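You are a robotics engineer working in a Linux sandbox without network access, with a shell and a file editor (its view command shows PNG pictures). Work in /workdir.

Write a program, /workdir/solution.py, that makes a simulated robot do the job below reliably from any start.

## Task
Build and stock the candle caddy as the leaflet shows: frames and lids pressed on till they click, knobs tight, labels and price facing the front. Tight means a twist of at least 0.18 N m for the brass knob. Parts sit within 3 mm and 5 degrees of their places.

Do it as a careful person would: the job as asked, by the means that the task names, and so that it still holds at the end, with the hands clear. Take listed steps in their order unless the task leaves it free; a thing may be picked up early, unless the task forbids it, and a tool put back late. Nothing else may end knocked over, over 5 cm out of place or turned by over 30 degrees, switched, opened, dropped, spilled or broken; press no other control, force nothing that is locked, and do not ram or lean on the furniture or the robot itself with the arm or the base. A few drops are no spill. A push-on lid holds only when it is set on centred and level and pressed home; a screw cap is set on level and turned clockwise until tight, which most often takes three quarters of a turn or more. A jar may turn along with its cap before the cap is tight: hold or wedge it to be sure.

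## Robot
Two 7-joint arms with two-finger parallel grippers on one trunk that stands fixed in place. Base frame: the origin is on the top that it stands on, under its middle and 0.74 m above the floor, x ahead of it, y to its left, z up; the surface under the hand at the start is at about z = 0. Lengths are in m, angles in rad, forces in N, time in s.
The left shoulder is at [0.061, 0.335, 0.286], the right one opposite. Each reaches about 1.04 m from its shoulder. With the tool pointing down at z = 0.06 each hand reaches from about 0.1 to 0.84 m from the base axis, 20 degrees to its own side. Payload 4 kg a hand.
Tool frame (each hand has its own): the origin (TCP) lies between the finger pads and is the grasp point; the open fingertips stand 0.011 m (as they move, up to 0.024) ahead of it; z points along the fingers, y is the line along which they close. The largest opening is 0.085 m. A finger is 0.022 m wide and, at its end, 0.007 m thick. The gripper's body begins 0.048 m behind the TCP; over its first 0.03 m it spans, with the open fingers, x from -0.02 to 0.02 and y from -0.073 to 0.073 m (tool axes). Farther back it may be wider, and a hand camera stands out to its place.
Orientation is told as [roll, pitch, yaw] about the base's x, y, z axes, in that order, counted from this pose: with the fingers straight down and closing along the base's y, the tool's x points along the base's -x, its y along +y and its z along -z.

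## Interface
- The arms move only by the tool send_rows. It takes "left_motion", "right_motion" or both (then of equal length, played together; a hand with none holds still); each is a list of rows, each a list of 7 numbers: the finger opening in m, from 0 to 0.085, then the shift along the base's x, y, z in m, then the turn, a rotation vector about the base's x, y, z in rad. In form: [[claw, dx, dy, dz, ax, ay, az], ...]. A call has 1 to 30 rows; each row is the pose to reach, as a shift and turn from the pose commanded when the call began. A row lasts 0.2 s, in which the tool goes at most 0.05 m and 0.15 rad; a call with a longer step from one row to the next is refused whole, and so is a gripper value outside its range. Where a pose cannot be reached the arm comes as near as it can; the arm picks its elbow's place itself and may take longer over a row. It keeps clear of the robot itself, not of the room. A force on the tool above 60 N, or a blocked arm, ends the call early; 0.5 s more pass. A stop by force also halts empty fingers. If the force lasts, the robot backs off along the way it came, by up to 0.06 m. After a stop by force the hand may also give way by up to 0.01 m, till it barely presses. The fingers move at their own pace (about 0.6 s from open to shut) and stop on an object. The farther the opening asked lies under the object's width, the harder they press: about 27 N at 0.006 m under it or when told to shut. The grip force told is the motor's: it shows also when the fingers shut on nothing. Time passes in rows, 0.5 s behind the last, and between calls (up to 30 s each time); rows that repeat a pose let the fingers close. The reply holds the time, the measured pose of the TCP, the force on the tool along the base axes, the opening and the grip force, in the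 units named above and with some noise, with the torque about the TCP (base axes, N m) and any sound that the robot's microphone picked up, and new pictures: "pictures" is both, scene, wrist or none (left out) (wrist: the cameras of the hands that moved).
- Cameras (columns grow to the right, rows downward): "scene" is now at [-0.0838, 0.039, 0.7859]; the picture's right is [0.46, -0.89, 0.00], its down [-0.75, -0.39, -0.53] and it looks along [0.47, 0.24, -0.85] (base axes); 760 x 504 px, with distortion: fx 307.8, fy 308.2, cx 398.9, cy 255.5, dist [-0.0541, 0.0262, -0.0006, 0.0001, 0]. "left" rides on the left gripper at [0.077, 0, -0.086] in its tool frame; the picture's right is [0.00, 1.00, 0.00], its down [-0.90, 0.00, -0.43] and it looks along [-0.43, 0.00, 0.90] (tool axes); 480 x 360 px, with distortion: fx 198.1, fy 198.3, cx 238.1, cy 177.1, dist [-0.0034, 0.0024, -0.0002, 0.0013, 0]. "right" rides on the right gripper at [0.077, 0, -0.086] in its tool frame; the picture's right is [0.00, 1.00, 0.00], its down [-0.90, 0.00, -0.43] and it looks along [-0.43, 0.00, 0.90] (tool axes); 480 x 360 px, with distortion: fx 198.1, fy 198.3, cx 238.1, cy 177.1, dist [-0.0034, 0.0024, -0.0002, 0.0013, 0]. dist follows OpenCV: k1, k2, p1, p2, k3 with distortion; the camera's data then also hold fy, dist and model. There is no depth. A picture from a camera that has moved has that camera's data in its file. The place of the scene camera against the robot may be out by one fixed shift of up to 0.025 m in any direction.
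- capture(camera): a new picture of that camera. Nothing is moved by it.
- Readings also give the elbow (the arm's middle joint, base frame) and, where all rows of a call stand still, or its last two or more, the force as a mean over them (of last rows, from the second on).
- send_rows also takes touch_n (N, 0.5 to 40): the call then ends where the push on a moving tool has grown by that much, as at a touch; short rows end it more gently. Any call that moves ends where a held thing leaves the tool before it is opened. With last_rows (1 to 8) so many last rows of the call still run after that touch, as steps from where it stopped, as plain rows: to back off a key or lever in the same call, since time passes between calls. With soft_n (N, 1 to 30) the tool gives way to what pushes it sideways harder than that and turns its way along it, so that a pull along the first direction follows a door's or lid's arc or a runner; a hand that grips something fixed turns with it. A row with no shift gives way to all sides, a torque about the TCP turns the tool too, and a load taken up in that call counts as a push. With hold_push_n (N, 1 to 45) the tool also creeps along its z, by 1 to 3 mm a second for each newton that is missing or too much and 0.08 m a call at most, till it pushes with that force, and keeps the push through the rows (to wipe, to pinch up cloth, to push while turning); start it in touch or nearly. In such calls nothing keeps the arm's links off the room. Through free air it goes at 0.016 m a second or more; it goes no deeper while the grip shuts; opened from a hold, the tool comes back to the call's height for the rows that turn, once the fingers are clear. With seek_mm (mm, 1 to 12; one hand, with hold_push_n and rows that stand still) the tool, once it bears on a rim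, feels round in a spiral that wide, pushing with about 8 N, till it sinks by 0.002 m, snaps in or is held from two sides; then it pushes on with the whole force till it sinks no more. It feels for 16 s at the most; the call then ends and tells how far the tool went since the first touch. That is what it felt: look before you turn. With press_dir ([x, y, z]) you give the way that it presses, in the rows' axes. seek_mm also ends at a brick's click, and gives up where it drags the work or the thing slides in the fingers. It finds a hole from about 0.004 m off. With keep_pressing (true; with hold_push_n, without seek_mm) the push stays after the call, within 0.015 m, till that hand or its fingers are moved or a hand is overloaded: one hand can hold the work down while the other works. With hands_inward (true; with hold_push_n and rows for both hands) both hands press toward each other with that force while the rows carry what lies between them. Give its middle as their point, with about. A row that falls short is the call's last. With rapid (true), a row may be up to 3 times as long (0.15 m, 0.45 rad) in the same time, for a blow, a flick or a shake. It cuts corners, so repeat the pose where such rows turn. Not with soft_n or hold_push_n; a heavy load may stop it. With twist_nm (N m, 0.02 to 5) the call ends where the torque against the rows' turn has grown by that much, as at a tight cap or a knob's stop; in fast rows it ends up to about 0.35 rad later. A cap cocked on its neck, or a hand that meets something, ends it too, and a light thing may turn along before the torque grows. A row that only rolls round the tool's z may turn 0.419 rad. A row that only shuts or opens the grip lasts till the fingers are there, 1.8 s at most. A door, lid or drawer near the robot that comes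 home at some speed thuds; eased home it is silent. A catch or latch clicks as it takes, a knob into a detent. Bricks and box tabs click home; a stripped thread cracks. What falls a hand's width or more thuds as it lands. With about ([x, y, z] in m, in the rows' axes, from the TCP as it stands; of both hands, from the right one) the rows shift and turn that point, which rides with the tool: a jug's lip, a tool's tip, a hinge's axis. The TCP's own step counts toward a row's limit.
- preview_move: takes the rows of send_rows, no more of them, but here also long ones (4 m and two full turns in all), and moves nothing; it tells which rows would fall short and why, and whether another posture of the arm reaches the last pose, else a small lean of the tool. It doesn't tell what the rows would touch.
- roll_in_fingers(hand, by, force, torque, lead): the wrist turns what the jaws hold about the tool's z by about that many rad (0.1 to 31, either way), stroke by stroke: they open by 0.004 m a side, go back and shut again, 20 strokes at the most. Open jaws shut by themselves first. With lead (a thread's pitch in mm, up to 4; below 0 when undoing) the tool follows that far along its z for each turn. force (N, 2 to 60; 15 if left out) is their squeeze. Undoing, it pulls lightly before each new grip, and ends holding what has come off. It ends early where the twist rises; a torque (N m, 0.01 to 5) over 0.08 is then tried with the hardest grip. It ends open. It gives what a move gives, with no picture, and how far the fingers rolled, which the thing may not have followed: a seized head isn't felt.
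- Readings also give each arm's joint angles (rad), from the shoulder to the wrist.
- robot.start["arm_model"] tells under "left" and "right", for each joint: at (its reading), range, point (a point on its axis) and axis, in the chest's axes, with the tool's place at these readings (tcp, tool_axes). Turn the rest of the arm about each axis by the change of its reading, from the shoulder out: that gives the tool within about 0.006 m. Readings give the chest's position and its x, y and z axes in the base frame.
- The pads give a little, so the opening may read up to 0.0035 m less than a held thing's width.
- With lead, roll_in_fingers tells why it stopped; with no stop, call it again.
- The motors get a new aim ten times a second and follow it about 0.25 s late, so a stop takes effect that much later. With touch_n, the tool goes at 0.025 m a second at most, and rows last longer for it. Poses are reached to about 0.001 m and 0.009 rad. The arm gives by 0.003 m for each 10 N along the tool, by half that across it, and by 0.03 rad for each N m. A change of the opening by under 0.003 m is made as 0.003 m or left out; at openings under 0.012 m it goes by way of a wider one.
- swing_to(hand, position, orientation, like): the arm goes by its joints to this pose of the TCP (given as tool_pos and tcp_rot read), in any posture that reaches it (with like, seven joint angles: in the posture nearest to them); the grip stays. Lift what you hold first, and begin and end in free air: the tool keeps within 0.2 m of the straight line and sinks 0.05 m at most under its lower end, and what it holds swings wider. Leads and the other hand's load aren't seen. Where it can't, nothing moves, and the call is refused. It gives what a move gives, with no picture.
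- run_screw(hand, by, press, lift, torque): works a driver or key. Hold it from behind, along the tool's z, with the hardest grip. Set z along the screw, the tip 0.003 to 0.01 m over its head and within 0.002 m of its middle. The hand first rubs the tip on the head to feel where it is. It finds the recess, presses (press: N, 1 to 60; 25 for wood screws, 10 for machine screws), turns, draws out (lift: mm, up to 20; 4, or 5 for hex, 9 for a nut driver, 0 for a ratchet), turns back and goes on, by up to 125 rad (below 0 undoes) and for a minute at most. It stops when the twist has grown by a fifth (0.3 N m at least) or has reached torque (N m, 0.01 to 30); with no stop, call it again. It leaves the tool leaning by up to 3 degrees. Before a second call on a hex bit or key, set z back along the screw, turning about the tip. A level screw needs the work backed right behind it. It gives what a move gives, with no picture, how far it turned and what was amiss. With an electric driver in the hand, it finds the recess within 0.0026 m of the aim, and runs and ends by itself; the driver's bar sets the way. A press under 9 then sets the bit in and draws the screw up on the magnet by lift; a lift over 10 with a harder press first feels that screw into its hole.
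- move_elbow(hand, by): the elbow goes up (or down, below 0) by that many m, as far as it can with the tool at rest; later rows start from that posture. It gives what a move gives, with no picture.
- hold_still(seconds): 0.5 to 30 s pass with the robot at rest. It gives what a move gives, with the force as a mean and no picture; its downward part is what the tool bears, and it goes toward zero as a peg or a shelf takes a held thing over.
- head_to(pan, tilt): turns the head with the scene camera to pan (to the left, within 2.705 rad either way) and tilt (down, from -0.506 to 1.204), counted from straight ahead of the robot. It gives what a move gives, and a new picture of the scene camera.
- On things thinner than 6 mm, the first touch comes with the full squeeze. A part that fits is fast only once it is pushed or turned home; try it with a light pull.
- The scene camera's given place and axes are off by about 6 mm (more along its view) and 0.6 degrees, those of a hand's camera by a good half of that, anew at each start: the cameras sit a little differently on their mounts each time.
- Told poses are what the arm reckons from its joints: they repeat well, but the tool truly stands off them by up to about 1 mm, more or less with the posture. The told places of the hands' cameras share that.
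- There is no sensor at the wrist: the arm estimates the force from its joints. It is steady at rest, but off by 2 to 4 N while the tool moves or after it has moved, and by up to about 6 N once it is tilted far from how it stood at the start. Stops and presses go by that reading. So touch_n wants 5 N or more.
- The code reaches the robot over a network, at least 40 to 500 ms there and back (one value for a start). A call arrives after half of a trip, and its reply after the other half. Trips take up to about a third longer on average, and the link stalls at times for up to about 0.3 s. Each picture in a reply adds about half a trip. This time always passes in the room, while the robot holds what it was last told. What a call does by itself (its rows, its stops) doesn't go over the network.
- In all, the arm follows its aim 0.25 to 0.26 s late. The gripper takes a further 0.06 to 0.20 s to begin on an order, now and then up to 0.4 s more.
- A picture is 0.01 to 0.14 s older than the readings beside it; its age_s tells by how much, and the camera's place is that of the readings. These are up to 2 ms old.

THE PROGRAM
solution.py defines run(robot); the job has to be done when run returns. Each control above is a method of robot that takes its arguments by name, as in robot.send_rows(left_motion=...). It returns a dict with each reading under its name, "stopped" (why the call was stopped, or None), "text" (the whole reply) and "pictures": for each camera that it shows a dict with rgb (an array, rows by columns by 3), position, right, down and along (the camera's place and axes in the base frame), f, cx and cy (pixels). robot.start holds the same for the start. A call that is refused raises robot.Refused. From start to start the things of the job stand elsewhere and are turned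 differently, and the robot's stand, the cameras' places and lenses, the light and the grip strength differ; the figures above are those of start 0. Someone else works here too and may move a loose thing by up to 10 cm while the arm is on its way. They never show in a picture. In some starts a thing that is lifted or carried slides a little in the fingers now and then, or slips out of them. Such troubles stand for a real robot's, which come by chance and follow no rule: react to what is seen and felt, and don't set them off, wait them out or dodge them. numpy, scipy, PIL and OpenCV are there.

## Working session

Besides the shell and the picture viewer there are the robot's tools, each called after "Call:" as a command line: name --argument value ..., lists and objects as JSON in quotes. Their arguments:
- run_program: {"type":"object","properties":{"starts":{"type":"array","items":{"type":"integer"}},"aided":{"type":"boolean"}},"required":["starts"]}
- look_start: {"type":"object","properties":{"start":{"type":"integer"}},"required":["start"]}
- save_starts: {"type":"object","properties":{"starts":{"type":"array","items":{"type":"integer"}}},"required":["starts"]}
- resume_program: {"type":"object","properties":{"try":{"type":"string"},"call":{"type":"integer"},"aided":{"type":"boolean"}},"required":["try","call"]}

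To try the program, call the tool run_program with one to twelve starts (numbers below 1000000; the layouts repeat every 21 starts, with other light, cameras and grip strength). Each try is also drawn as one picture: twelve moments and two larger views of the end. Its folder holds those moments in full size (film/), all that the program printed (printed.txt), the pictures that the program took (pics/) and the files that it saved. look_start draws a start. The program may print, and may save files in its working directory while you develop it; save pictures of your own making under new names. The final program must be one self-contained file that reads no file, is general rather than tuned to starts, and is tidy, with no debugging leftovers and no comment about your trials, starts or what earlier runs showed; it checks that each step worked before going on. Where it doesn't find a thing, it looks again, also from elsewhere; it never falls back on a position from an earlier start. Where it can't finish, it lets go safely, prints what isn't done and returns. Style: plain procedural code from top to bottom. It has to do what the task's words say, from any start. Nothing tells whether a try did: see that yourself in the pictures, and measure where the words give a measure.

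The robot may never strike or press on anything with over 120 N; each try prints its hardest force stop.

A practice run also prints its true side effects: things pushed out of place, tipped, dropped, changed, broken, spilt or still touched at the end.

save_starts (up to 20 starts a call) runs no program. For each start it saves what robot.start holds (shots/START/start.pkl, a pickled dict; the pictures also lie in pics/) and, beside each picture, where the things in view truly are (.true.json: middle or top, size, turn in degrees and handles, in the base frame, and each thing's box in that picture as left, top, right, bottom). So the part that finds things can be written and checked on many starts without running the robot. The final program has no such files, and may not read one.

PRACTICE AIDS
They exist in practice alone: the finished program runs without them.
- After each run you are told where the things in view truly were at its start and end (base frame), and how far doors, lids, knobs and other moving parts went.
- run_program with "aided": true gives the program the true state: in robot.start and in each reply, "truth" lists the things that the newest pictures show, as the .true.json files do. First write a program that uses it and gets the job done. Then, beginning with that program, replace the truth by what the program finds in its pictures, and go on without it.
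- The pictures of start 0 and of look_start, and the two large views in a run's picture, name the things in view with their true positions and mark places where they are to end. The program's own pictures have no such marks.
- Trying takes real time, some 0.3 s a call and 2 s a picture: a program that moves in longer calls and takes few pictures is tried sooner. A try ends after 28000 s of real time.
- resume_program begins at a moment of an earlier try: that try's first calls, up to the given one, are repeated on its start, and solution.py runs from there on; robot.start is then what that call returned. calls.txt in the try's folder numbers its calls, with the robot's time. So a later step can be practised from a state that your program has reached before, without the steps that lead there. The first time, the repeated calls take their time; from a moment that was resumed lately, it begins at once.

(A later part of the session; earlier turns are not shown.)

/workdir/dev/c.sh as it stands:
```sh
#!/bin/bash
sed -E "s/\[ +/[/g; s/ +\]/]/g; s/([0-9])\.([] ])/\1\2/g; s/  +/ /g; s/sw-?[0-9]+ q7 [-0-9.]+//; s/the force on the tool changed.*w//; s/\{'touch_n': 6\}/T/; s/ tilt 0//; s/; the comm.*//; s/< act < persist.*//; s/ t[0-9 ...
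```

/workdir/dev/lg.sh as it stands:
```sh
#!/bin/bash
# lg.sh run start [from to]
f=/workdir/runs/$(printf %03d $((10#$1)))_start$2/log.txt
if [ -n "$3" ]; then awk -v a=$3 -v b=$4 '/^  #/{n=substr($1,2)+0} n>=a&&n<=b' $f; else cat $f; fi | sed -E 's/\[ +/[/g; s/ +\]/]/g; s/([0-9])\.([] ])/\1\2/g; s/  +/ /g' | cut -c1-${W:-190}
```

```bash
cd /workdir && cat src/10_head.py src/70_handle.py src/80_steps.py src/90_run.py
```

```text
"""Builds and stocks the candle caddy."""
from collections import namedtuple
from itertools import chain, islice, product

import cv2
import numpy as np
from numpy.linalg import inv as inverse
from scipy.ndimage import gaussian_filter1d
from scipy.spatial.transform import Rotation

PI = np.pi
DOWN = np.diag([-1.0, 1.0, -1.0])      # tool axes with the fingers straight down

# What the program knows while it runs; filled in by run().
state = {}


class Mishap(Exception):
    """Something went wrong; the step has to be begun again."""


# ---------------------------------------------------------------- geometry

def frame(at=(0, 0, 0), axes=np.eye(3)):
    pose = np.eye(4)
    pose[:3, :3], pose[:3, 3] = axes, at
    return pose


def turn(x=0.0, y=0.0, z=0.0):
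    return Rotation.from_rotvec([x, y, z]).as_matrix()


def upright(x, y, z, yaw):
    return frame((x, y, z), turn(z=yaw))


def apply(pose, points):
    return np.asarray(points, float) @ pose[:3, :3].T + pose[:3, 3]


def yaw_of(pose):
    return np.arctan2(pose[1, 0] - pose[0, 1], pose[0, 0] + pose[1, 1])


def lean_of(pose):
    return np.arccos(np.clip(pose[2, 2], -1, 1))


def is_tipped(*poses):
    return max(lean_of(pose) for pose in poses) > 0.3


def wrap(angle):
    return (angle + PI) % (2 * PI) - PI


def unit(vector):
    return vector / np.linalg.norm(vector, axis=-1, keepdims=True)


def turn_between(a, b):
    """Rotation vector, in base axes, that takes the axes of pose a to those of pose b."""
    return Rotation.from_matrix(b[:3, :3] @ a[:3, :3].T).as_rotvec()


def distance(a, b):
    return np.linalg.norm(a[:3, 3] - b[:3, 3])


def difference(a, b):
    """The distance between two poses, or their turn as the way of a point 0.1 m out, whichever is more."""
    return max(distance(a, b), 0.1 * np.linalg.norm(turn_between(a, b)))


def apart(a, b):
    """The level distance between two poses."""
    return np.linalg.norm(a[:2, 3] - b[:2, 3])


def shifted(pose, by):
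    return frame(pose[:3, 3] + by, pose[:3, :3])


def above(pose, height):
    return shifted(pose, (0, 0, height))


def around(count):
    return np.arange(count) * 2 * PI / count


# ---------------------------------------------------------------- taking and setting down

NEARBY = (0.002, 0.002, FIXED, FIXED, FIXED, 0.01)
PERCHED = (0.0005, 0.002, 0.003, 0.02, 0.02, 0.01)
LEANING = (0.002, 0.0005, FIXED, 0.1, FIXED, 0.01)
IN_FINGERS = (0.0007, 0.0005, 0.005, 0.015, 0.04, 0.01)     # a load slides down, or swings between the pads
HIDING = ("tier", "bar", "knob")       # in the hand, these hide their seats
PROBES = [0.0013 * side * np.array([x, y, 0])
          for x, y in ((0, 0), (0, 1), (1, 0), (0, 2), (1.2, 1.2), (1.2, -1.2), (2, 0)) for side in SIDES]


def place_of(support, seat):
    return support["pose"] @ seat if support else seat


def approach(thing, goal):
    """Brings a hand over a thing, as far as need be for the thing to be seen. Returns the way it is to be taken."""
    how, hand = handling_of(thing), None
    for _ in range(4):
        way = plan(thing, goal)
        if way is None:
            break
        if hand == way["hand"] and np.linalg.norm(turn_between(tool(hand), way["grasp"])) < 0.45:
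            return way
        hand = way["hand"]
        travel(hand, above(way["grasp"], how.lift), min(OPEN, how.width + SPARE))
        if is_tipped(thing["pose"], goal):
            return way
        view = take_view(hand)
        for other in state["things"]:
            if not other["support"] and not rests_on(thing, other) and apart(other["pose"], thing["pose"]) < 0.11:
                pose = home_in(view, other, STANDING)
                put(other, other["pose"] if pose is None else pose)
        sight(view, thing)
    raise Mishap(f"the {thing['kind']} cannot be taken as it stands")


def fetch(thing, goal):
    """Takes a thing up with a grip in which it can be set down at goal."""
    how, way, tipped = handling_of(thing), approach(thing, goal), is_tipped(thing["pose"], goal)
    hand, grasp, pose = way["hand"], way["grasp"], None
    unseen = tipped or (thing["kind"] == "sign" and way["grip"][2, 2] > -0.94)     # too flat a view to measure it
    thing["pose"] = grasp @ inverse(way["grip"])       # a part that fits in several directions has no front of its own
    if not lower(hand, grasp, touch_n=TOUCH) or distance(tool(hand), grasp) < 0.003:
        settle(hand, grasp, 0.001)
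        width = set_gap(hand, how.width - SQUEEZE)
        if abs(width - how.width) < 0.003:
            pose = tool(hand) @ inverse(way["grip"]) if unseen else home_in(take_view(hand), thing, NEARBY)
    if pose is None:
        thing["lost"] = tipped
        set_gap(hand, min(OPEN, how.width + SPARE))
        rise(hand, above(grasp, how.lift)[2, 3] - tool(hand)[2, 3])
        raise Mishap(f"the fingers have missed the {thing['kind']}")
    state["load"] = {"thing": thing, "hand": hand, "held": inverse(tool(hand)) @ pose, "width": width, "tries": 0,
                     "grip": inverse(pose) @ tool(hand), "unseen": unseen,
                     "from": (thing["support"], inverse(place_of(thing["support"], np.eye(4))) @ pose)}
    thing["support"] = None
    rise(hand, how.lift)


def check_load(view):
    """Measures how the load sits in the fingers now."""
    load = state["load"]
    thing, here = load["thing"], view["tool"]
    spread = np.array(IN_FINGERS) * ((0.4, 1, 1, 1, 0.25, 1) if thing["kind"] == "sign" else 1)     # only its top shows
    put(thing, here @ load.get("first measured", load["held"]))        # so that the errors of many looks don't add up
    pose = home_in(view, thing, spread, pointing(here[:3, 3], heading_of(here)))
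    if pose is None:
        raise Mishap(f"the {thing['kind']} has shifted in the fingers")
    put(thing, pose)
    if family(thing["kind"]) == "candle" and thing.get("front"):
        read_label([view], thing)
    load["held"] = inverse(here) @ thing["pose"]
    load.setdefault("first measured", load["held"])


def set_down(support, seat):
    """Lowers the load into its seat on a support, or onto the table, and keeps hold of it."""
    load = state["load"]
    hand, how = load["hand"], handling_of(load["thing"])
    travel(hand, above(place_of(support, seat) @ inverse(load["held"]), how.hover))
    for probe in PROBES[load["thing"].get("misplaced", 0):]:
        view = take_view(hand)
        if not load["unseen"]:
            check_load(view)
        if support and load["thing"]["kind"] not in HIDING:
            sight(view, support, NEARBY, place_of(support, seat))
        goal = place_of(support, seat @ frame(probe)) @ inverse(load["held"])
        if np.linalg.norm(turn_between(tool(hand), goal)) > 0.25:
            travel(hand, above(goal, how.hover))
        over = above(goal, how.entry + 0.004)
        landed = lower(hand, over, touch_n=TOUCH)
        if not landed:
            settle(hand, over, 0.0006, load["held"][:3, 3])
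            near = above(state["aim"][hand], -how.entry)
            landed = follow(hand, line(state["aim"][hand], near, 0.02) + line(near, above(near, -0.013), 0.00105),
                            touch_n=TOUCH)
        if landed and tool(hand)[2, 3] - goal[2, 3] < (how.depth if support else 0.01):
            return
        rise(hand, goal[2, 3] + how.hover - tool(hand)[2, 3])
    raise Mishap(f"the {load['thing']['kind']} does not go into its place")


def let_go(support, seat):
    """Opens the fingers on a load that stands in its seat, and takes the hand up."""
    load, state["load"] = state["load"], None
    thing, how = load["thing"], handling_of(load["thing"])
    put(thing, place_of(support, seat))
    thing.update(support=support, hand=load["hand"], grip=inverse(thing["pose"]) @ tool(load["hand"]))
    set_gap(load["hand"], min(OPEN, how.width + SPARE))
    rise(load["hand"], how.lift)


def put_back():
    """Returns the load to where it was taken from; by feel, if it sits too askew to be measured."""
    load = state["load"]
    hand, (support, seat) = load["hand"], load["from"]
    if load["tries"] < 3 and holding():
        set_down(support, seat)
    else:
        grasp = place_of(support, seat) @ load["grip"]
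        load.update(tries=3, width=float(reading(hand, "finger_gap")), held=above(inverse(load["grip"]), 0.04))
        travel(hand, above(grasp, handling_of(load["thing"]).lift + 0.02))
        settle(hand, state["aim"][hand], 0.0006)
        glide(hand, above(grasp, -0.003), 0.003, touch_n=TOUCH)
        load["thing"]["lost"] = True
    let_go(support, seat)


def recover():
    """Sorts out what a mishap has left: a load that is gone or will not go in, and things that are lost."""
    load = state["load"]
    if load:
        call("hold_still", seconds=0.5)
    if load and reading(load["hand"], "finger_gap") < state["gap"][load["hand"]] + 0.002:
        state["load"], thing, (support, seat) = None, load["thing"], load["from"]
        fell_back = apart(thing["pose"], place_of(support, seat)) < 0.02
        put(thing, place_of(support, seat) if fell_back else upright(*thing["pose"][:2, 3], 0, yaw_of(thing["pose"])))
        thing.update(lost=True, support=support if fell_back else None)
        rise(load["hand"], 0.05)
    elif load:
        load["tries"] += 1
        if load["tries"] > 1 or not holding():
            put_back()
    for thing in state["things"]:
        if thing.get("lost"):
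            search(state["load"]["hand"] if state["load"] else "left", thing)


def persist(action, *arguments):
    """Does something, and begins it anew after a mishap."""
    points = obstacles()
    state.update(stops=[], tall=points[(points[:, 2] > 0.2) & (points[:, 0] > 0.15)])
    for state["mishaps"] in range(12):
        try:
            recover()
            return action(*arguments)
        except (Mishap, ValueError) as mishap:
            print(f"Trying again: {mishap}")
            last = mishap
    raise last


# ---------------------------------------------------------------- the steps of the leaflet

# Name, kind of part, what it goes on, and where on that.
STEPS = [("left lower candle", "brown candle", "base", (-0.085, 0, 0.0117)),
         ("middle lower candle", "green candle", "base", (0, 0, 0.0117)),
         ("right lower candle", "brown candle", "base", (0.085, 0, 0.0117)),
         ("left lower lid", "lid", "left lower candle", (0, 0, 0.0565)),
         ("middle lower lid", "lid", "middle lower candle", (0, 0, 0.0565)),
         ("right lower lid", "lid", "right lower candle", (0, 0, 0.0565)),
         ("left frame", "frame", "base", (-POST_X, 0, 0.012)),
         ("right frame", "frame", "base", (POST_X, 0, 0.012)),
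         ("upper tier", "tier", "base", (0, 0, 0.1277)),
         ("left upper candle", "green candle", "upper tier", (-0.05, 0, 0.003)),
         ("right upper candle", "brown candle", "upper tier", (0.05, 0, 0.003)),
         ("left upper lid", "lid", "left upper candle", (0, 0, 0.0565)),
         ("right upper lid", "lid", "right upper candle", (0, 0, 0.0565)),
         ("handle bar", "bar", "base", (0, 0, 0.2345)),
         ("left knob", "knob", "left frame", (0, 0, 0.2441)),
         ("right knob", "knob", "right frame", (0, 0, 0.2441)),
         ("price sign", "sign", "base", (0, -0.0576, 0.008))]
CLICKS = sum(kind in ("lid", "frame") for _, kind, _, _ in STEPS)
TOPPLING = turn(y=PI / 2 - 0.2)        # on its rim and leaning, so that a lid falls upright
THREAD, PITCH = 0.0056, 0.001          # a knob runs this far down its stud in all, and in each turn


def part_of(kind):
    return next(thing for thing in state["things"] if thing["kind"] == kind)


def hover_over(thing):
    """Brings the hand that has set a part down over it again, with the fingers open."""
    how = handling_of(thing)
    over, opening = above(thing["pose"] @ thing["grip"], how.lift), min(OPEN, how.width + SPARE)
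    if difference(tool(thing["hand"]), over) > 0.025 or state["gap"][thing["hand"]] != opening:
        travel(thing["hand"], over, opening)


def press_home(hand, forces):
    """Pushes straight down, harder and harder, till a click has been heard. Returns whether it was."""
    for force in forces:
        if "snap" not in state["heard"]:
            follow(hand, [state["aim"][hand]] * 10, hold_push_n=force, press_dir=[0, 0, -1])
    return "snap" in state["heard"]


def press_on(hand, point):
    """Presses with the shut fingertips on a point below them. Returns whether a click has been heard."""
    axes = state["aim"][hand][:3, :3]
    edge = np.array([-0.011 * np.sign(axes[2, 0].round(1)), 0, tip_of(0)])
    set_gap(hand, 0)
    lower(hand, above(frame(point - axes @ edge, axes), 0.005), touch_n=TOUCH)
    clicked = press_home(hand, (24, 36))
    rise(hand, 0.05)
    return clicked


def press_lid(hand, lid):
    lid["fast"] = lid["placed"] = press_on(hand, apply(lid["pose"], (0, 0, 0.017)))
    if not lid["fast"]:
        raise Mishap("the lid does not click")
    put(lid, lid["support"]["pose"] @ lid["seat"])


def press_frames():
    """Presses on the ends of the bar if a frame has popped out of its sockets. Returns whether all clicks hold."""
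    ends = apply(part_of("bar")["pose"], [(0.1 * side, 0, 0.016) for side in SIDES])
    for end in 2 * sorted(ends, key=lambda end: min(distance(frame(end), tool(hand)) for hand in HANDS)):
        if state["clicks"] < CLICKS:
            ways = [(hand, pointing(end + (0, 0, 0.08), heading)) for hand in HANDS for heading in around(12)]
            hand, pose = min((way for way in ways if posture(*way) is not None),
                             key=lambda way: difference(tool(way[0]), way[1]))
            travel(hand, pose)
            state["heard"] = ""
            press_on(hand, end)
    return state["clicks"] >= CLICKS


def true_up(lid):
    """Looks whether a candle has slid or turned while its lid went on, and sets it right by the lid."""
    hand, candle, how = lid["hand"], lid["support"], HANDLING["lid"]
    for allowed in (0.0015, 0.0018, 0.0022):
        view = find_front(hand, candle)
        if view is None:
            raise Mishap("the candle's label is not to be seen")
        for thing in (candle["support"], candle):
            sight(view, thing, NEARBY, candle["pose"])
        goal = candle["support"]["pose"] @ candle["seat"]
        if apart(candle["pose"], goal) < allowed and abs(turn_between(candle["pose"], goal)[2]) < 25 * allowed:
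            return
        hover_over(lid)
        lower(hand, lid["pose"] @ lid["grip"], touch_n=TOUCH)
        set_gap(hand, how.width - SQUEEZE)
        held = inverse(tool(hand)) @ candle["pose"] @ lid["seat"]
        held[1, 3] = 0                 # the fingers have centred the lid
        aim = goal @ lid["seat"] @ inverse(held)
        glide(hand, aim)
        settle(hand, aim, 0.0005)
        put(candle, goal)
        set_gap(hand, how.width + SPARE)
        rise(hand, how.lift)
    raise Mishap("the candle does not stand true")


def roll(hand, knob, by, torque):
    """Turns a knob on its stud, clockwise by above zero. Returns whether the twist has risen to torque."""
    reply = call("roll_in_fingers", hand=hand, by=by, force=20, lead=1000 * PITCH * np.sign(by), torque=torque)
    state["aim"][hand] = tool(hand)
    knob["turned"] = max(0, knob["turned"] + reply["fingers rolled"])
    set_gap(hand, HANDLING["knob"].width + SPARE)
    return "twist" in str(reply["stopped"])


def screw_on(hand, knob):
    """Runs a knob down its stud till it is tight; where it jams on the way, it is backed off a turn."""
    how, loose = HANDLING["knob"], above(knob["pose"], knob["grip"][2, 3]) @ frame(axes=knob["grip"][:3, :3])
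    start, stiff = pointing(loose[:3, 3], polar(hand, loose)[1] + 1), False    # from here the wrist has room to roll
    for _ in range(10):
        sunk = min(THREAD, PITCH * knob["turned"] / (2 * PI))
        travel(hand, above(start, how.lift), how.width + SPARE)
        if lower(hand, above(start, -sunk), touch_n=TOUCH) and tool(hand)[2, 3] > start[2, 3] + 0.003:
            rise(hand, how.lift)
            state["base"]["lost"] = True
            raise Mishap("the knob is not where it was")
        settle(hand, above(start, -sunk), 0.0005)
        if not stiff:
            stiff = roll(hand, knob, 16, 0.25)
        elif sunk < 0.6 * THREAD:
            roll(hand, knob, -2 * PI, 0.25)
            stiff = False
        else:
            stiff = knob["fast"] = roll(hand, knob, 2, 0.32) or sunk == THREAD
        rise(hand, how.lift)
        press_frames()
        if knob["fast"]:
            put(knob, above(knob["pose"], -THREAD))
            return
    knob["placed"] = PITCH * knob["turned"] / (2 * PI) < 2 * THREAD      # else it has not taken to the thread
    raise Mishap("the knob does not come tight")


def carry(thing, seat, support=None):
    """Takes a thing to another place on the table, or into a holder."""
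    if thing["kind"] == "stand":
        thing.setdefault("home", thing["pose"])
    if not state["load"]:
        fetch(thing, place_of(support, seat))
    set_down(support, seat)
    let_go(support, seat)


def stand_up(thing, support, seat):
    """Turns a part that has fallen over a quarter turn towards upright, or else on the table so that it can be."""
    if "holder" in thing:
        holder, place = thing["holder"]
        goals = [(place, holder), (place @ frame(axes=turn(z=PI)), holder), (seat, support)]
    else:
        axes = UPRIGHT if lean_of(thing["pose"]) < 2 and thing["kind"] != "lid" else TOPPLING
        goals = [(place, None) for place in islice(free_places(thing, axes), 24)]
    efforts = [effort_of(thing, place_of(holder, place)) for place, holder in goals]
    if min(efforts, default=np.inf) < np.inf:
        carry(thing, *goals[np.argmin(efforts)])
    else:
        carry(thing, stopover(thing, thing, [place_of(holder, place) for place, holder in goals[:8]]))
    search(thing["hand"], thing)


def front_known(thing):
    """Looks for a part's front if it has one. Returns whether there is no doubt left about it."""
    if not thing.get("front") and family(thing["kind"]) in ("candle", "sign"):
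        thing["front"] = find_front("left", thing) is not None
        return thing["front"]
    return True


def make_way(thing):
    """Takes the nearest loose part aside if that keeps the fingers off a thing."""
    loose = [other for other in state["things"] if other is not thing and not other["support"]
             and family(other["kind"]) in (*FALLS, "stand")]
    gaps = [clearance([BOUNDS[thing["kind"]]], thing["pose"], apply(other["pose"], SURFACES[other["kind"]]))
            for other in loose]
    if min(gaps, default=1) < 0.04 and plan(thing, thing["pose"]) is None:
        other = loose[np.argmin(gaps)]
        carry(other, stopover(other, other, []))


def take_up(thing, support, seat):
    """Gets a part into a hand that can set it in its seat, if need be by way of other places on the table."""
    if not thing["support"]:
        make_way(thing)
    for _ in range(4):
        if is_tipped(thing["pose"]):
            stand_up(thing, support, seat)
    if is_tipped(thing["pose"]):
        raise Mishap(f"the {thing['kind']} does not stay upright")
    goal, mover = support["pose"] @ seat, thing
    if thing["support"] and thing["support"]["kind"] == "stand":
        mover = thing["support"]
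    if not front_known(thing) or plan(thing, goal) is None:
        carry(mover, stopover(mover, thing, [goal]))
    if not front_known(thing):
        raise Mishap(f"the {thing['kind']}'s front is not to be seen")
    fetch(thing, goal)


def make_room():
    """Takes the bar aside if it lies so close that no hand would fit between it and the upper tier."""
    bar = part_of("bar")
    if room_beside(bar["pose"]) < 0.108 or state["load"]:
        seat = next(frame(at) for _, kind, _, at in STEPS if kind == "bar")
        carry(bar, stopover(bar, bar, [state["base"]["pose"] @ seat]))


def look_ahead(thing, support, seat):
    """Looks at a seat with the empty hand: at a stud from all round, else from where the hand will hold the part."""
    goal = support["pose"] @ seat
    way = plan(thing, goal)
    if way and thing["kind"] == "knob":
        views = max(views_round(way["hand"], goal[:3, 3], 0.17, (0, -0.3, 0.3)), key=len, default=[])
        pose, agreement, _ = fit(views, support, NEARBY, goal, np.zeros(6))
        if agreement < LEAST_AGREEMENT:
            state["base"]["lost"] = True
            raise Mishap("the stud is not where it was")
        put(support, pose)
    elif way:
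        travel(way["hand"], above(goal @ way["grip"], handling_of(thing).hover), OPEN)
        sight(take_view(way["hand"]), support)


def bring(thing, support, seat):
    """Takes a part to its seat and leaves it there; a frame is pressed home first, a knob started on its thread."""
    if state["load"] and state["load"]["thing"] is not thing:
        put_back()
    if not state["load"]:
        if thing["kind"] in HIDING:
            look_ahead(thing, support, seat)
        take_up(thing, support, seat)
    hand, state["heard"] = state["load"]["hand"], ""
    set_down(support, seat)
    if thing["kind"] == "frame" and not press_home(hand, (24, 36)):
        rise(hand, HANDLING["frame"].hover)
        raise Mishap("the frame does not click")
    if thing["kind"] == "knob":
        thing["turned"] = 0
        roll(hand, thing, 3, 0.25)
    thing.update(seat=seat, placed=True, fast=thing["kind"] in ("frame", "lid") and "snap" in state["heard"])
    let_go(support, seat)


def bar_on_studs(hand, bar):
    """The bar's pose as views from all round show it: down on both frames, or with one end caught on a stud."""
    views = max(views_round(hand, bar["pose"][:3, 3], 0.3, (0.3, 0)), key=len, default=[])
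    results = [fit(views, bar, (0.002, 0.002, 0.01, 0.02, 0.08, 0.01), bar["pose"],
                   np.array([0, 0, 0.0138 * abs(side), 0, 0.095 * side, 0])) for side in (0, -1, 1)]
    pose, agreement, _ = max(results, key=lambda result: result[1])
    return pose if agreement > LEAST_AGREEMENT else None


def inspect(thing):
    """Looks whether a part sits right; if not, it counts as loose again."""
    hand, kind, goal = thing["hand"], family(thing["kind"]), thing["support"]["pose"] @ thing["seat"]
    if kind == "bar":
        pose = bar_on_studs(hand, thing)
    else:
        hover_over(thing)
        view = take_view(hand)
        pose = home_in(view, thing, {"tier": PERCHED, "sign": LEANING}.get(kind, NEARBY))
    thing["placed"] = False
    if pose is None:
        thing["lost"] = True
        raise Mishap(f"the {thing['kind']} has not stayed in its place")
    put(thing, pose)
    if kind == "candle" and not (read_label([view], thing) or find_front(hand, thing)):
        raise Mishap("the candle's label is not to be seen")
    if kind == "sign":
        read_price([view], thing)
    pose, askew = thing["pose"], {"candle": 0.2, "sign": 0.07}.get(kind, 0.05)     # a candle is trued by its lid
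    if apart(pose, goal) > 0.0028 or distance(pose, goal) > 0.005 or np.linalg.norm(turn_between(pose, goal)) > askew:
        thing["misplaced"] = thing.get("misplaced", 0) + 1
        raise Mishap(f"the {thing['kind']} does not sit right")
    put(thing, upright(*pose[:2, 3], goal[2, 3], yaw_of(pose)))
    thing["placed"] = True


def install(thing, support, seat):
    """Brings a part to its seat, looks whether it sits right and makes it fast there."""
    if not thing.get("placed"):
        bring(thing, support, seat)
    if thing["kind"] == "knob":
        screw_on(thing["hand"], thing)
    elif not thing["fast"]:
        inspect(thing)
        if thing["kind"] == "lid":
            press_lid(thing["hand"], thing)
    if thing["kind"] == "lid":
        true_up(thing)


def easiest(kind, goal, used):
    """The unused part of a kind that is easiest to bring to goal."""
    spare = [thing for thing in state["things"] if thing["kind"] == kind and not any(thing is part for part in used)]
    return spare[0] if len(spare) == 1 else min(
        spare, key=lambda thing: effort_of(thing, goal) + 3 * apart(thing["pose"], goal))


def begin(robot):
    """Notes what is known before the robot has looked round."""
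    state.update(robot=robot, readings=dict(robot.start), things=[], load=None, heard="", clicks=0, parked=set(),
                 mishaps=0, open=TABLE_TOP, fixtures=TRUNK, seen=np.zeros((0, 3)))
    state["aim"] = {hand: tool(hand) for hand in HANDS}
    state["gap"] = {hand: OPEN for hand in HANDS}
    state["mount"] = {hand: np.eye(4) for hand in HANDS}


def withdraw():
    """Sets down whatever is still held, and takes both hands clear."""
    load = state["load"]
    for last_resort in (False, True):
        try:
            if state["load"] and holding():
                if last_resort:
                    glide(load["hand"], above(tool(load["hand"]), -load["thing"]["pose"][2, 3] - 0.01), touch_n=TOUCH)
                    let_go(None, load["thing"]["pose"])
                else:
                    put_back()
        except Mishap as mishap:
            print(f"While letting go: {mishap}")
    state["load"] = None
    for hand in HANDS:
        try:
            park(hand)
        except Mishap as mishap:
            print(f"While taking the {hand} hand clear: {mishap}")


def run(robot):
    begin(robot)
    done = {}
    try:
        persist(survey)
        done["base"] = state["base"] = part_of("base")
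        for hand in HANDS[::-1]:
            persist(calibrate, hand, done["base"])
        for name, kind, support, at in STEPS:
            if kind == "tier":
                persist(make_room)
            part = easiest(kind, done[support]["pose"] @ frame(at), done.values())
            persist(install, part, done[support], frame(at))
            done[name] = part
        if "home" in part_of("stand"):
            persist(carry, part_of("stand"), part_of("stand")["home"])
        print("The caddy is built and stocked." if persist(press_frames) else "Not done: a frame has not clicked back.")
    except Exception as mishap:
        left = ", ".join(name for name, *_ in STEPS if name not in done)
        print(f"Stopped: {mishap}. Not done: {left or 'the last checks and tidying up'}.")
    withdraw()
```

```bash
cd /workdir && dev/lg.sh 043 101 285 330 | dev/c.sh | cut -c1-220
```

```text
 #285 l 4 p[403 235.3 312.1] F[1 1 -2] gap59.5  J0.2,-0.0
 fit@287 tier HELD q0.86 n387 x11 moved [-0.3 -0.2 -0.1] [-2 -8 0] at [402.2 239.1 287.2] ERR -7.8 90.1 0.2 yaw 0.5
 #288 l 3 T p[403.5 235.8 291.4] F[2 1 -2] gap59.5  J0.2,-0.0
 #289 l 20 T p[403.4 235 279] F[-0 0 -3] gap59.2  J0.2,-0.0 STOP 
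 #290 l 2 p[403.2 235.8 313.9] F[1 1 -1] gap59.2  J0.2,-0.0
 fit@292 tier HELD q0.84 n387 x11 moved [1.3 -0.1 0.1] [4 53 -12] at [402.6 238.3 287.8] ERR -8.4 89.3 4.8 yaw -0.1 tilt 4
 #293 l 3 T p[403.7 235.9 291.8] F[-0 1 -1] gap59.2  J0.3,-0.0
 #294 l 1 p[404.1 235.4 292.5] F[-0 1 -2] gap59.2  J0.3,-0.0
 #295 l 20 T p[403.2 235.6 207.5] F[1 1 -1] gap59.2  J0.3,-0.0 STOP 
 #296 l 6 p[403 235.6 313.1] F[2 1 -1] gap59.2  J0.3,-0.1
 fit@298 tier HELD NONE q0.07 n31 x11 moved [1.4 0.6 -0] [-7 71 -10] at [401.8 238.9 287.7] ERR -8.2 81.9 30.7 yaw -0.5 tilt 30
!!! MISHAP ('the tier has shifted in the fingers',) call 298 check_load < set_down < bring < install 
 - set_down
 #300 l 1 p[403.8 234.3 313.4] F[2 0 -2] gap59.2  J0.3,-0.1
 fit@302 tier HELD NONE q0.07 n32 x11 moved [1.5 0.8 0.7] [-10 71 -15] at [402 238.1 287.7] ERR -8.0 82.1 30.7 yaw -0.2 tilt 29
!!! MISHAP ('the tier has shifted in the fingers',) call 302 check_load < set_down < bring < install 
 - put_back
 - set_down
 #304 l 7 p[568.4 303 305.2] F[0 -0 -1] gap59.2  J0.1,-0.0
 #305 l 3 p[568.2 304 184] F[1 2 -1] gap59.2  J0.1,0.0
 fit@307 tier HELD NONE q0.07 n34 x11 moved [0.6 0.1 0.2] [9 35 -18] at [567 308.6 159] ERR 1.0 82.6 30.0 yaw 0.1 tilt 29
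!!! MISHAP ('the tier has shifted in the fingers',) call 307 check_load < set_down < put_back < recover < persist < run
 - put_back
 #309 l 2 p[568.4 303.5 173.9] F[1 1 -1] gap59.2  J0.0,-0.0
 #310 l 21 T p[567.9 303.6 111.8] F[0 -0 -0] gap59.2  J0.0,-0.0
 #311 l 21 T p[568.3 304.1 57.3] F[1 0 -0] gap59.2  J0.0,-0.0 STOP 
 - let_go
 #312 l 1 p[568.6 304.2 57.3] F[1 1 1] gap76.0  J0.0,-0.0
 #313 l 7 p[568.5 304.1 187.2] F[-1 1 2] gap76.0  J0.0,-0.0
 - search
 #314 l 6 p[567.2 240.3 308.3] F[1 2 0] gap76.0  J0.1,-0.1
 fit@316 tier NONE q0.34 n56 x21 moved [0 -0 -0] [0 -0 23] at [567.5 307.5 -0] ERR 0.5 100.5 -0.0 yaw 0.1
 - look_ahead
 plan tier [0.568 0.208] left e0.23 head 180 lean 0.0 0.0s
 #317 l 6 p[402.8 239.7 312] F[0 0 1] gap85.1  J0.2,-0.1
 fit@319 base q0.97 n361 x1 moved [-0.4 0.1 0] [-0 -0 -0] at [402.7 238.7 -0] ERR -0.3 1.2 -0.0 yaw 0.5
 - make_way
 plan tier [0.568 0.208] left e0.24 head 180 lean 0.0 0.0s
 - fetch
 plan tier [0.568 0.208] left e0.24 head 180 lean 0.0 0.0s
 #320 l 7 p[568.6 207.8 233.4] F[0 0 1] gap76.0  J0.2,-0.1
 #321 l 2 p[568.1 208.3 154.4] F[0 1 0] gap76.0  J0.2,-0.1
 fit@323 tier q0.99 n206 x1 moved [-1.1 2 0] [-0 -0 10] at [566 207 0] ERR -1.0 -0.0 0.0 yaw 0.1
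 plan tier [0.566 0.207] left e0.22 head 180 lean 0.0 0.0s
 #324 l 8 T p[566.1 206.9 23.7] F[0 1 1] gap76.0  J0.2,-0.1
 #325 l 1 p[566.3 206.9 24.1] F[1 -0 0] gap76.0  J0.2,-0.0
 #326 l 1 p[566.3 206.7 25.6] F[-1 -0 3] gap59.2  J0.2,-0.0
 fit@328 tier q0.90 n438 x5 moved [-0.5 0.6 -0] [0 -0 -1] at [565.3 206.5 -0] ERR -0.7 -0.5 -0.0 yaw 0.1
 #329 l 7 p[565.6 206.9 155] F[1 1 -2] gap59.2  J0.2,-0.0
 - set_down
 #330 l 7 p[500 219.4 343.1] F[1 -1 -2] gap59.2  J0.2,-0.1
```

```bash
cd /workdir && dev/lg.sh 043 109 280 325 | dev/c.sh | cut -c1-220
```

```text
 #281 l 2 T p[409.5 71.9 273.8] F[-2 2 -1] gap16.0  J0.4,-0.4 STOP 
 #282 l 1 p[409.3 72.3 286.8] F[-2 -0 -4] gap16.0  J0.4,-0.4
 fit@284 frame HELD q0.45 n43 x11 moved [0.3 -0.7 10.8] [4 5 -6] at [407.3 78.8 62.3] ERR 0.3 2.8 15.3 yaw -0.0 tilt 2
 fit@284 base q1.00 n55 x1 moved [0.2 0.1 0] [-0 -0 -0] at [351.2 209.7 -0] ERR 0.7 0.4 -0.0 yaw -0.4
 #285 l 3 T p[406.2 73.3 273.8] F[-3 0 -1] gap16.0  J0.4,-0.4 STOP 
 #286 l 1 p[406.6 73 286.9] F[-1 2 -2] gap16.0  J0.4,-0.4
 fit@288 frame HELD NONE q0.40 n41 x11 moved [-0.3 0.3 10.5] [-4 1 5] at [403.8 76 62.8] ERR -1.2 1.0 19.8 yaw -0.1 tilt 1
!!! MISHAP ('the frame has shifted in the fingers',) call 288 check_load < set_down < bring < install 
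 - set_down
 #290 l 1 p[408.9 72.3 286.3] F[-2 1 -3] gap16.0  J0.4,-0.4
 fit@292 frame HELD q0.50 n53 x11 moved [2.5 -0.9 12.4] [3 16 -2] at [408 73.3 60.5] ERR 1.0 -0.7 18.5 yaw 0.3 tilt 1
 fit@292 base q1.00 n49 x1 moved [0.3 0.1 -0] [-0 -0 0] at [351.1 209.9 -0] ERR 0.5 0.6 -0.0 yaw -0.4
 #293 l 3 T p[409.6 71.9 277.1] F[-2 0 -4] gap16.0  J0.4,-0.4 STOP 
 #294 l 1 p[408.5 72.4 287.3] F[-1 2 -3] gap16.0  J0.4,-0.4
 fit@296 frame HELD q0.71 n72 x11 moved [6.2 -1 17.2] [6 34 -3] at [409.2 71.4 57.4] ERR 3.2 -3.6 13.4 yaw 0.4 tilt 2
 fit@296 base q1.00 n59 x1 moved [-0.1 -0.1 -0] [0 0 -1] at [351.2 209.8 -0] ERR 0.6 0.5 -0.0 yaw -0.4
 #297 l 2 T p[407.2 72.3 270.3] F[-2 2 -2] gap16.0  J0.4,-0.4
 #298 l 1 p[408.7 72.9 271.3] F[-3 -0 -3] gap16.0  J0.4,-0.4
 #299 l 15 T p[408.9 71.4 255.9] F[-2 1 -0] gap16.0  J0.4,-0.4 STOP 
 #300 l 2 p[408.5 72.6 292.9] F[-1 2 -4] gap16.0  J0.4,-0.4
 fit@302 frame HELD q0.66 n66 x11 moved [4.5 -0.2 19.5] [-0 26 13] at [405.5 76.9 59.7] ERR 0.5 -2.1 10.7 yaw -0.4 tilt 4
 fit@302 base q1.00 n54 x1 moved [-0.1 -0 -0] [-0 0 -1] at [351.2 209.7 -0] ERR 0.7 0.4 -0.0 yaw -0.5
 #303 l 2 T p[408.7 73.8 272.9] F[-3 0 -2] gap16.0  J0.4,-0.4
 #304 l 1 p[408.6 73.8 272.8] F[-3 1 -2] gap16.0  J0.4,-0.4
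 #305 l 1 p[407.5 72.8 272.6] F[-3 2 -4] gap16.0  J0.4,-0.4
 #306 l 1 p[408.5 72.5 273.1] F[-1 3 -4] gap16.0  J0.4,-0.4
 #307 l 15 T p[407.7 72.5 256.3] F[-2 1 -2] gap16.0  J0.4,-0.4 STOP 
 #308 l 10 {'hold_push_n': 24} p[409.3 69.7 236] F[-4 0 11] gap16.0  J0.4,-0.4
 #309 l 10 {'hold_push_n': 36} p[411.4 68.8 212.9] F[-4 -1 36] gap16.0  J0.4,-0.4
 #310 l 3 p[408.5 73.1 243] F[-2 1 -2] gap16.0  J0.4,-0.4
 #311 l 2 p[411.2 69 213.5] F[-2 -0 -1] gap16.0  J0.4,-0.4
!!! MISHAP ('the left hand fell short',) call 311 follow < glide < rise < bring < install 
 - put_back
 - set_down
 #313 l 7 p[246.7 -26 289.4] F[-2 2 -2] gap16.0  J0.7,-0.6
 fit@315 frame HELD q0.92 n188 x11 moved [-11.8 -0 -10.1] [-2 -64 7] at [246.7 -7.4 85.6] ERR 0.7 13.6 -1.4 yaw 0.4 tilt 7
 fit@315 rack q0.77 n88 x5 moved [-2.3 3.9 -0] [0 -0 -13] at [244 -70.1 -0] 
 #316 l 4 T p[243.2 -27.2 238.1] F[-1 1 -1] gap16.0  J0.6,-0.6
 #317 l 15 T p[244.3 -27.3 207.7] F[-0 0 -1] gap16.0  J0.7,-0.6 STOP 
 - let_go
 #318 l 1 p[244 -26.6 207.9] F[1 -0 0] gap32.3  J0.6,-0.6
 #319 l 5 p[243.6 -26.7 292.6] F[-2 1 -1] gap32.3  J0.6,-0.6
 plan frame [0.244 -0.025] left e0.51 head 180 lean 0.2 0.1s
 - fetch
 plan frame [0.244 -0.025] left e0.51 head 180 lean 0.2 0.1s
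 #320 l 3 p[243.8 -21.8 302.3] F[-2 1 -1] gap32.3  J0.5,-0.6
 fit@322 frame q0.92 n126 x21 moved [2.2 -1.8 -0] [-0 0 6] at [245.7 -23.1 6] ERR 0.7 0.9 -0.0 yaw 0.3
 plan frame [0.246 -0.023] left e0.48 head 180 lean 0.2 0.1s
 #323 l 6 T p[244.8 -20.4 217] F[-4 3 -1] gap32.3  J0.5,-0.6
 #324 l 1 p[245.8 -20.5 217.6] F[-2 2 -0] gap32.3  J0.5,-0.6
 #325 l 1 p[245.8 -20.4 217.4] F[-1 2 -1] gap16.0  J0.5,-0.6
 fit@327 frame q0.88 n124 x5 moved [0 -0.5 0] [0 0 -4] at [246.1 -23.1 6] ERR 0.1 0.9 -0.0 yaw 0.0
```

```bash
cd /workdir && dev/lg.sh 043 101 268 288 | dev/c.sh | cut -c1-220; echo; dev/lg.sh 043 109 262 283 | dev/c.sh | cut -c1-220
```

```text
 #268 l 15 T p[391.4 381.7 223.1] F[0 0 2] gap16.0  J0.0,0.2 STOP 
 #269 l 10 {'hold_push_n': 24} p[392.1 382.6 221.8] F[-4 2 23] gap16.0  J0.0,0.2 HEARD snap
 - let_go
 #270 l 1 p[391.8 382.7 221.7] F[0 -0 1] gap32.0  J0.0,0.2
 #271 l 5 p[391.1 381.7 297.1] F[-0 -1 -0] gap32.0  J0.0,0.2
== install tier call 271 real 562 cpu 29
 - look_ahead
 plan tier [0.572 0.304] left e0.05 head -0 lean 0.0 0.0s
 #272 l 5 p[402.6 238 311.6] F[-0 1 -0] gap85.1  J0.3,0.0
 fit@274 base q0.95 n348 x1 moved [1 -0.5 0] [-0 -0 1] at [402.8 239.1 -0] ERR -0.2 1.6 -0.0 yaw 0.5
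 - make_way
 plan tier [0.572 0.304] left e0.05 head -0 lean 0.0 0.0s
 plan tier [0.572 0.304] left e0.08 head -0 lean 0.0 0.0s
 - fetch
 plan tier [0.572 0.304] left e0.08 head -0 lean 0.0 0.1s
 #275 l 9 p[572.4 303.5 154.4] F[1 0 1] gap75.2  J0.1,0.1
 fit@277 tier q0.99 n202 x1 moved [0.5 -3.8 -0] [0 0 0] at [568.2 303.6 -0] ERR -0.8 0.6 -0.0 yaw -0.4
 plan tier [0.568 0.304] left e0.04 head -0 lean 0.0 0.0s
 #278 l 8 T p[568.1 303.1 23.3] F[0 1 1] gap75.2  J0.1,0.1
 #279 l 1 p[568 303.1 24.5] F[2 1 0] gap75.2  J0.1,0.1
 #280 l 1 p[568.2 303.8 25.3] F[1 2 3] gap59.5  J0.1,0.1
 fit@282 tier q0.83 n420 x5 moved [3.8 0.8 -0] [-0 -0 -13] at [567.5 307.5 -0] ERR 2.5 89.5 -0.0 yaw -0.2
 #283 l 7 p[568.2 304.2 154.3] F[1 -0 -1] gap59.5  J0.1,0.1
 - set_down
 #284 l 7 p[503.1 267.9 342.1] F[1 1 -3] gap59.5  J0.2,0.0
 #285 l 4 p[403 235.3 312.1] F[1 1 -2] gap59.5  J0.2,-0.0
 fit@287 tier HELD q0.86 n387 x11 moved [-0.3 -0.2 -0.1] [-2 -8 0] at [402.2 239.1 287.2] ERR -7.8 90.1 0.2 yaw 0.5
 #288 l 3 T p[403.5 235.8 291.4] F[2 1 -2] gap59.5  J0.2,-0.0

 #264 l 6 T p[246.9 -24 215.3] F[-2 2 -0] gap32.1  J0.7,-0.6
 #265 l 1 p[246.8 -23.7 215.8] F[-3 2 0] gap16.0  J0.7,-0.6
 fit@267 frame q0.97 n194 x1 moved [0.1 -0.6 -0] [0 0 1] at [247.1 -23 6] ERR 0.1 -0.0 -0.0 yaw -0.3
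 #268 l 5 p[247 -23.9 300.5] F[-1 1 -4] gap16.0  J0.6,-0.6
 - set_down
 #269 l 6 p[407.6 74.6 271.9] F[-2 2 -2] gap16.0  J0.3,-0.4
 fit@271 frame HELD q0.46 n46 x11 moved [3.8 -0.5 3.7] [3 26 2] at [409.5 71.3 57.9] ERR 2.5 -2.7 26.9 yaw 0.3
 fit@271 base q1.00 n55 x1 moved [0 -0.3 -0] [-0 0 1] at [351.2 209.8 -0] ERR 0.7 0.5 -0.0 yaw -0.4
 #272 l 2 T p[408.2 72.9 253.8] F[-2 3 -1] gap16.0  J0.4,-0.4
 #273 l 15 T p[408.6 72.7 253.6] F[-1 -0 -1] gap16.0  J0.4,-0.4 STOP 
 #274 l 2 p[408.3 73.1 275.4] F[-2 2 -3] gap16.0  J0.4,-0.4
 fit@276 frame HELD q0.50 n48 x11 moved [3.8 -0.4 6.8] [1 22 3] at [409.2 72.7 55.1] ERR 2.2 -1.3 20.1 yaw 0.2 tilt 1
 fit@276 base q0.98 n56 x1 moved [-0.2 0.2 -0] [0 0 1] at [351.2 209.5 -0] ERR 0.7 0.2 -0.0 yaw -0.4
 #277 l 2 T p[408 72.5 274.2] F[-2 1 -3] gap16.0  J0.4,-0.4 STOP 
 #278 l 1 p[407.6 72.7 282.4] F[-2 1 -4] gap16.0  J0.4,-0.4
 fit@280 frame HELD q0.57 n56 x11 moved [2.4 -0.7 11.5] [3 17 0] at [406.4 77.1 57.3] ERR 0.4 1.1 15.3 yaw 0.1 tilt 2
 fit@280 base q1.00 n50 x1 moved [-0.1 -0.2 -0] [-0 0 1] at [351.4 209.5 -0] ERR 0.8 0.2 -0.0 yaw -0.4
 #281 l 2 T p[409.5 71.9 273.8] F[-2 2 -1] gap16.0  J0.4,-0.4 STOP 
 #282 l 1 p[409.3 72.3 286.8] F[-2 -0 -4] gap16.0  J0.4,-0.4
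 fit@284 frame HELD q0.45 n43 x11 moved [0.3 -0.7 10.8] [4 5 -6] at [407.3 78.8 62.3] ERR 0.3 2.8 15.3 yaw -0.0 tilt 2
 fit@284 base q1.00 n55 x1 moved [0.2 0.1 0] [-0 -0 -0] at [351.2 209.7 -0] ERR 0.7 0.4 -0.0 yaw -0.4
```

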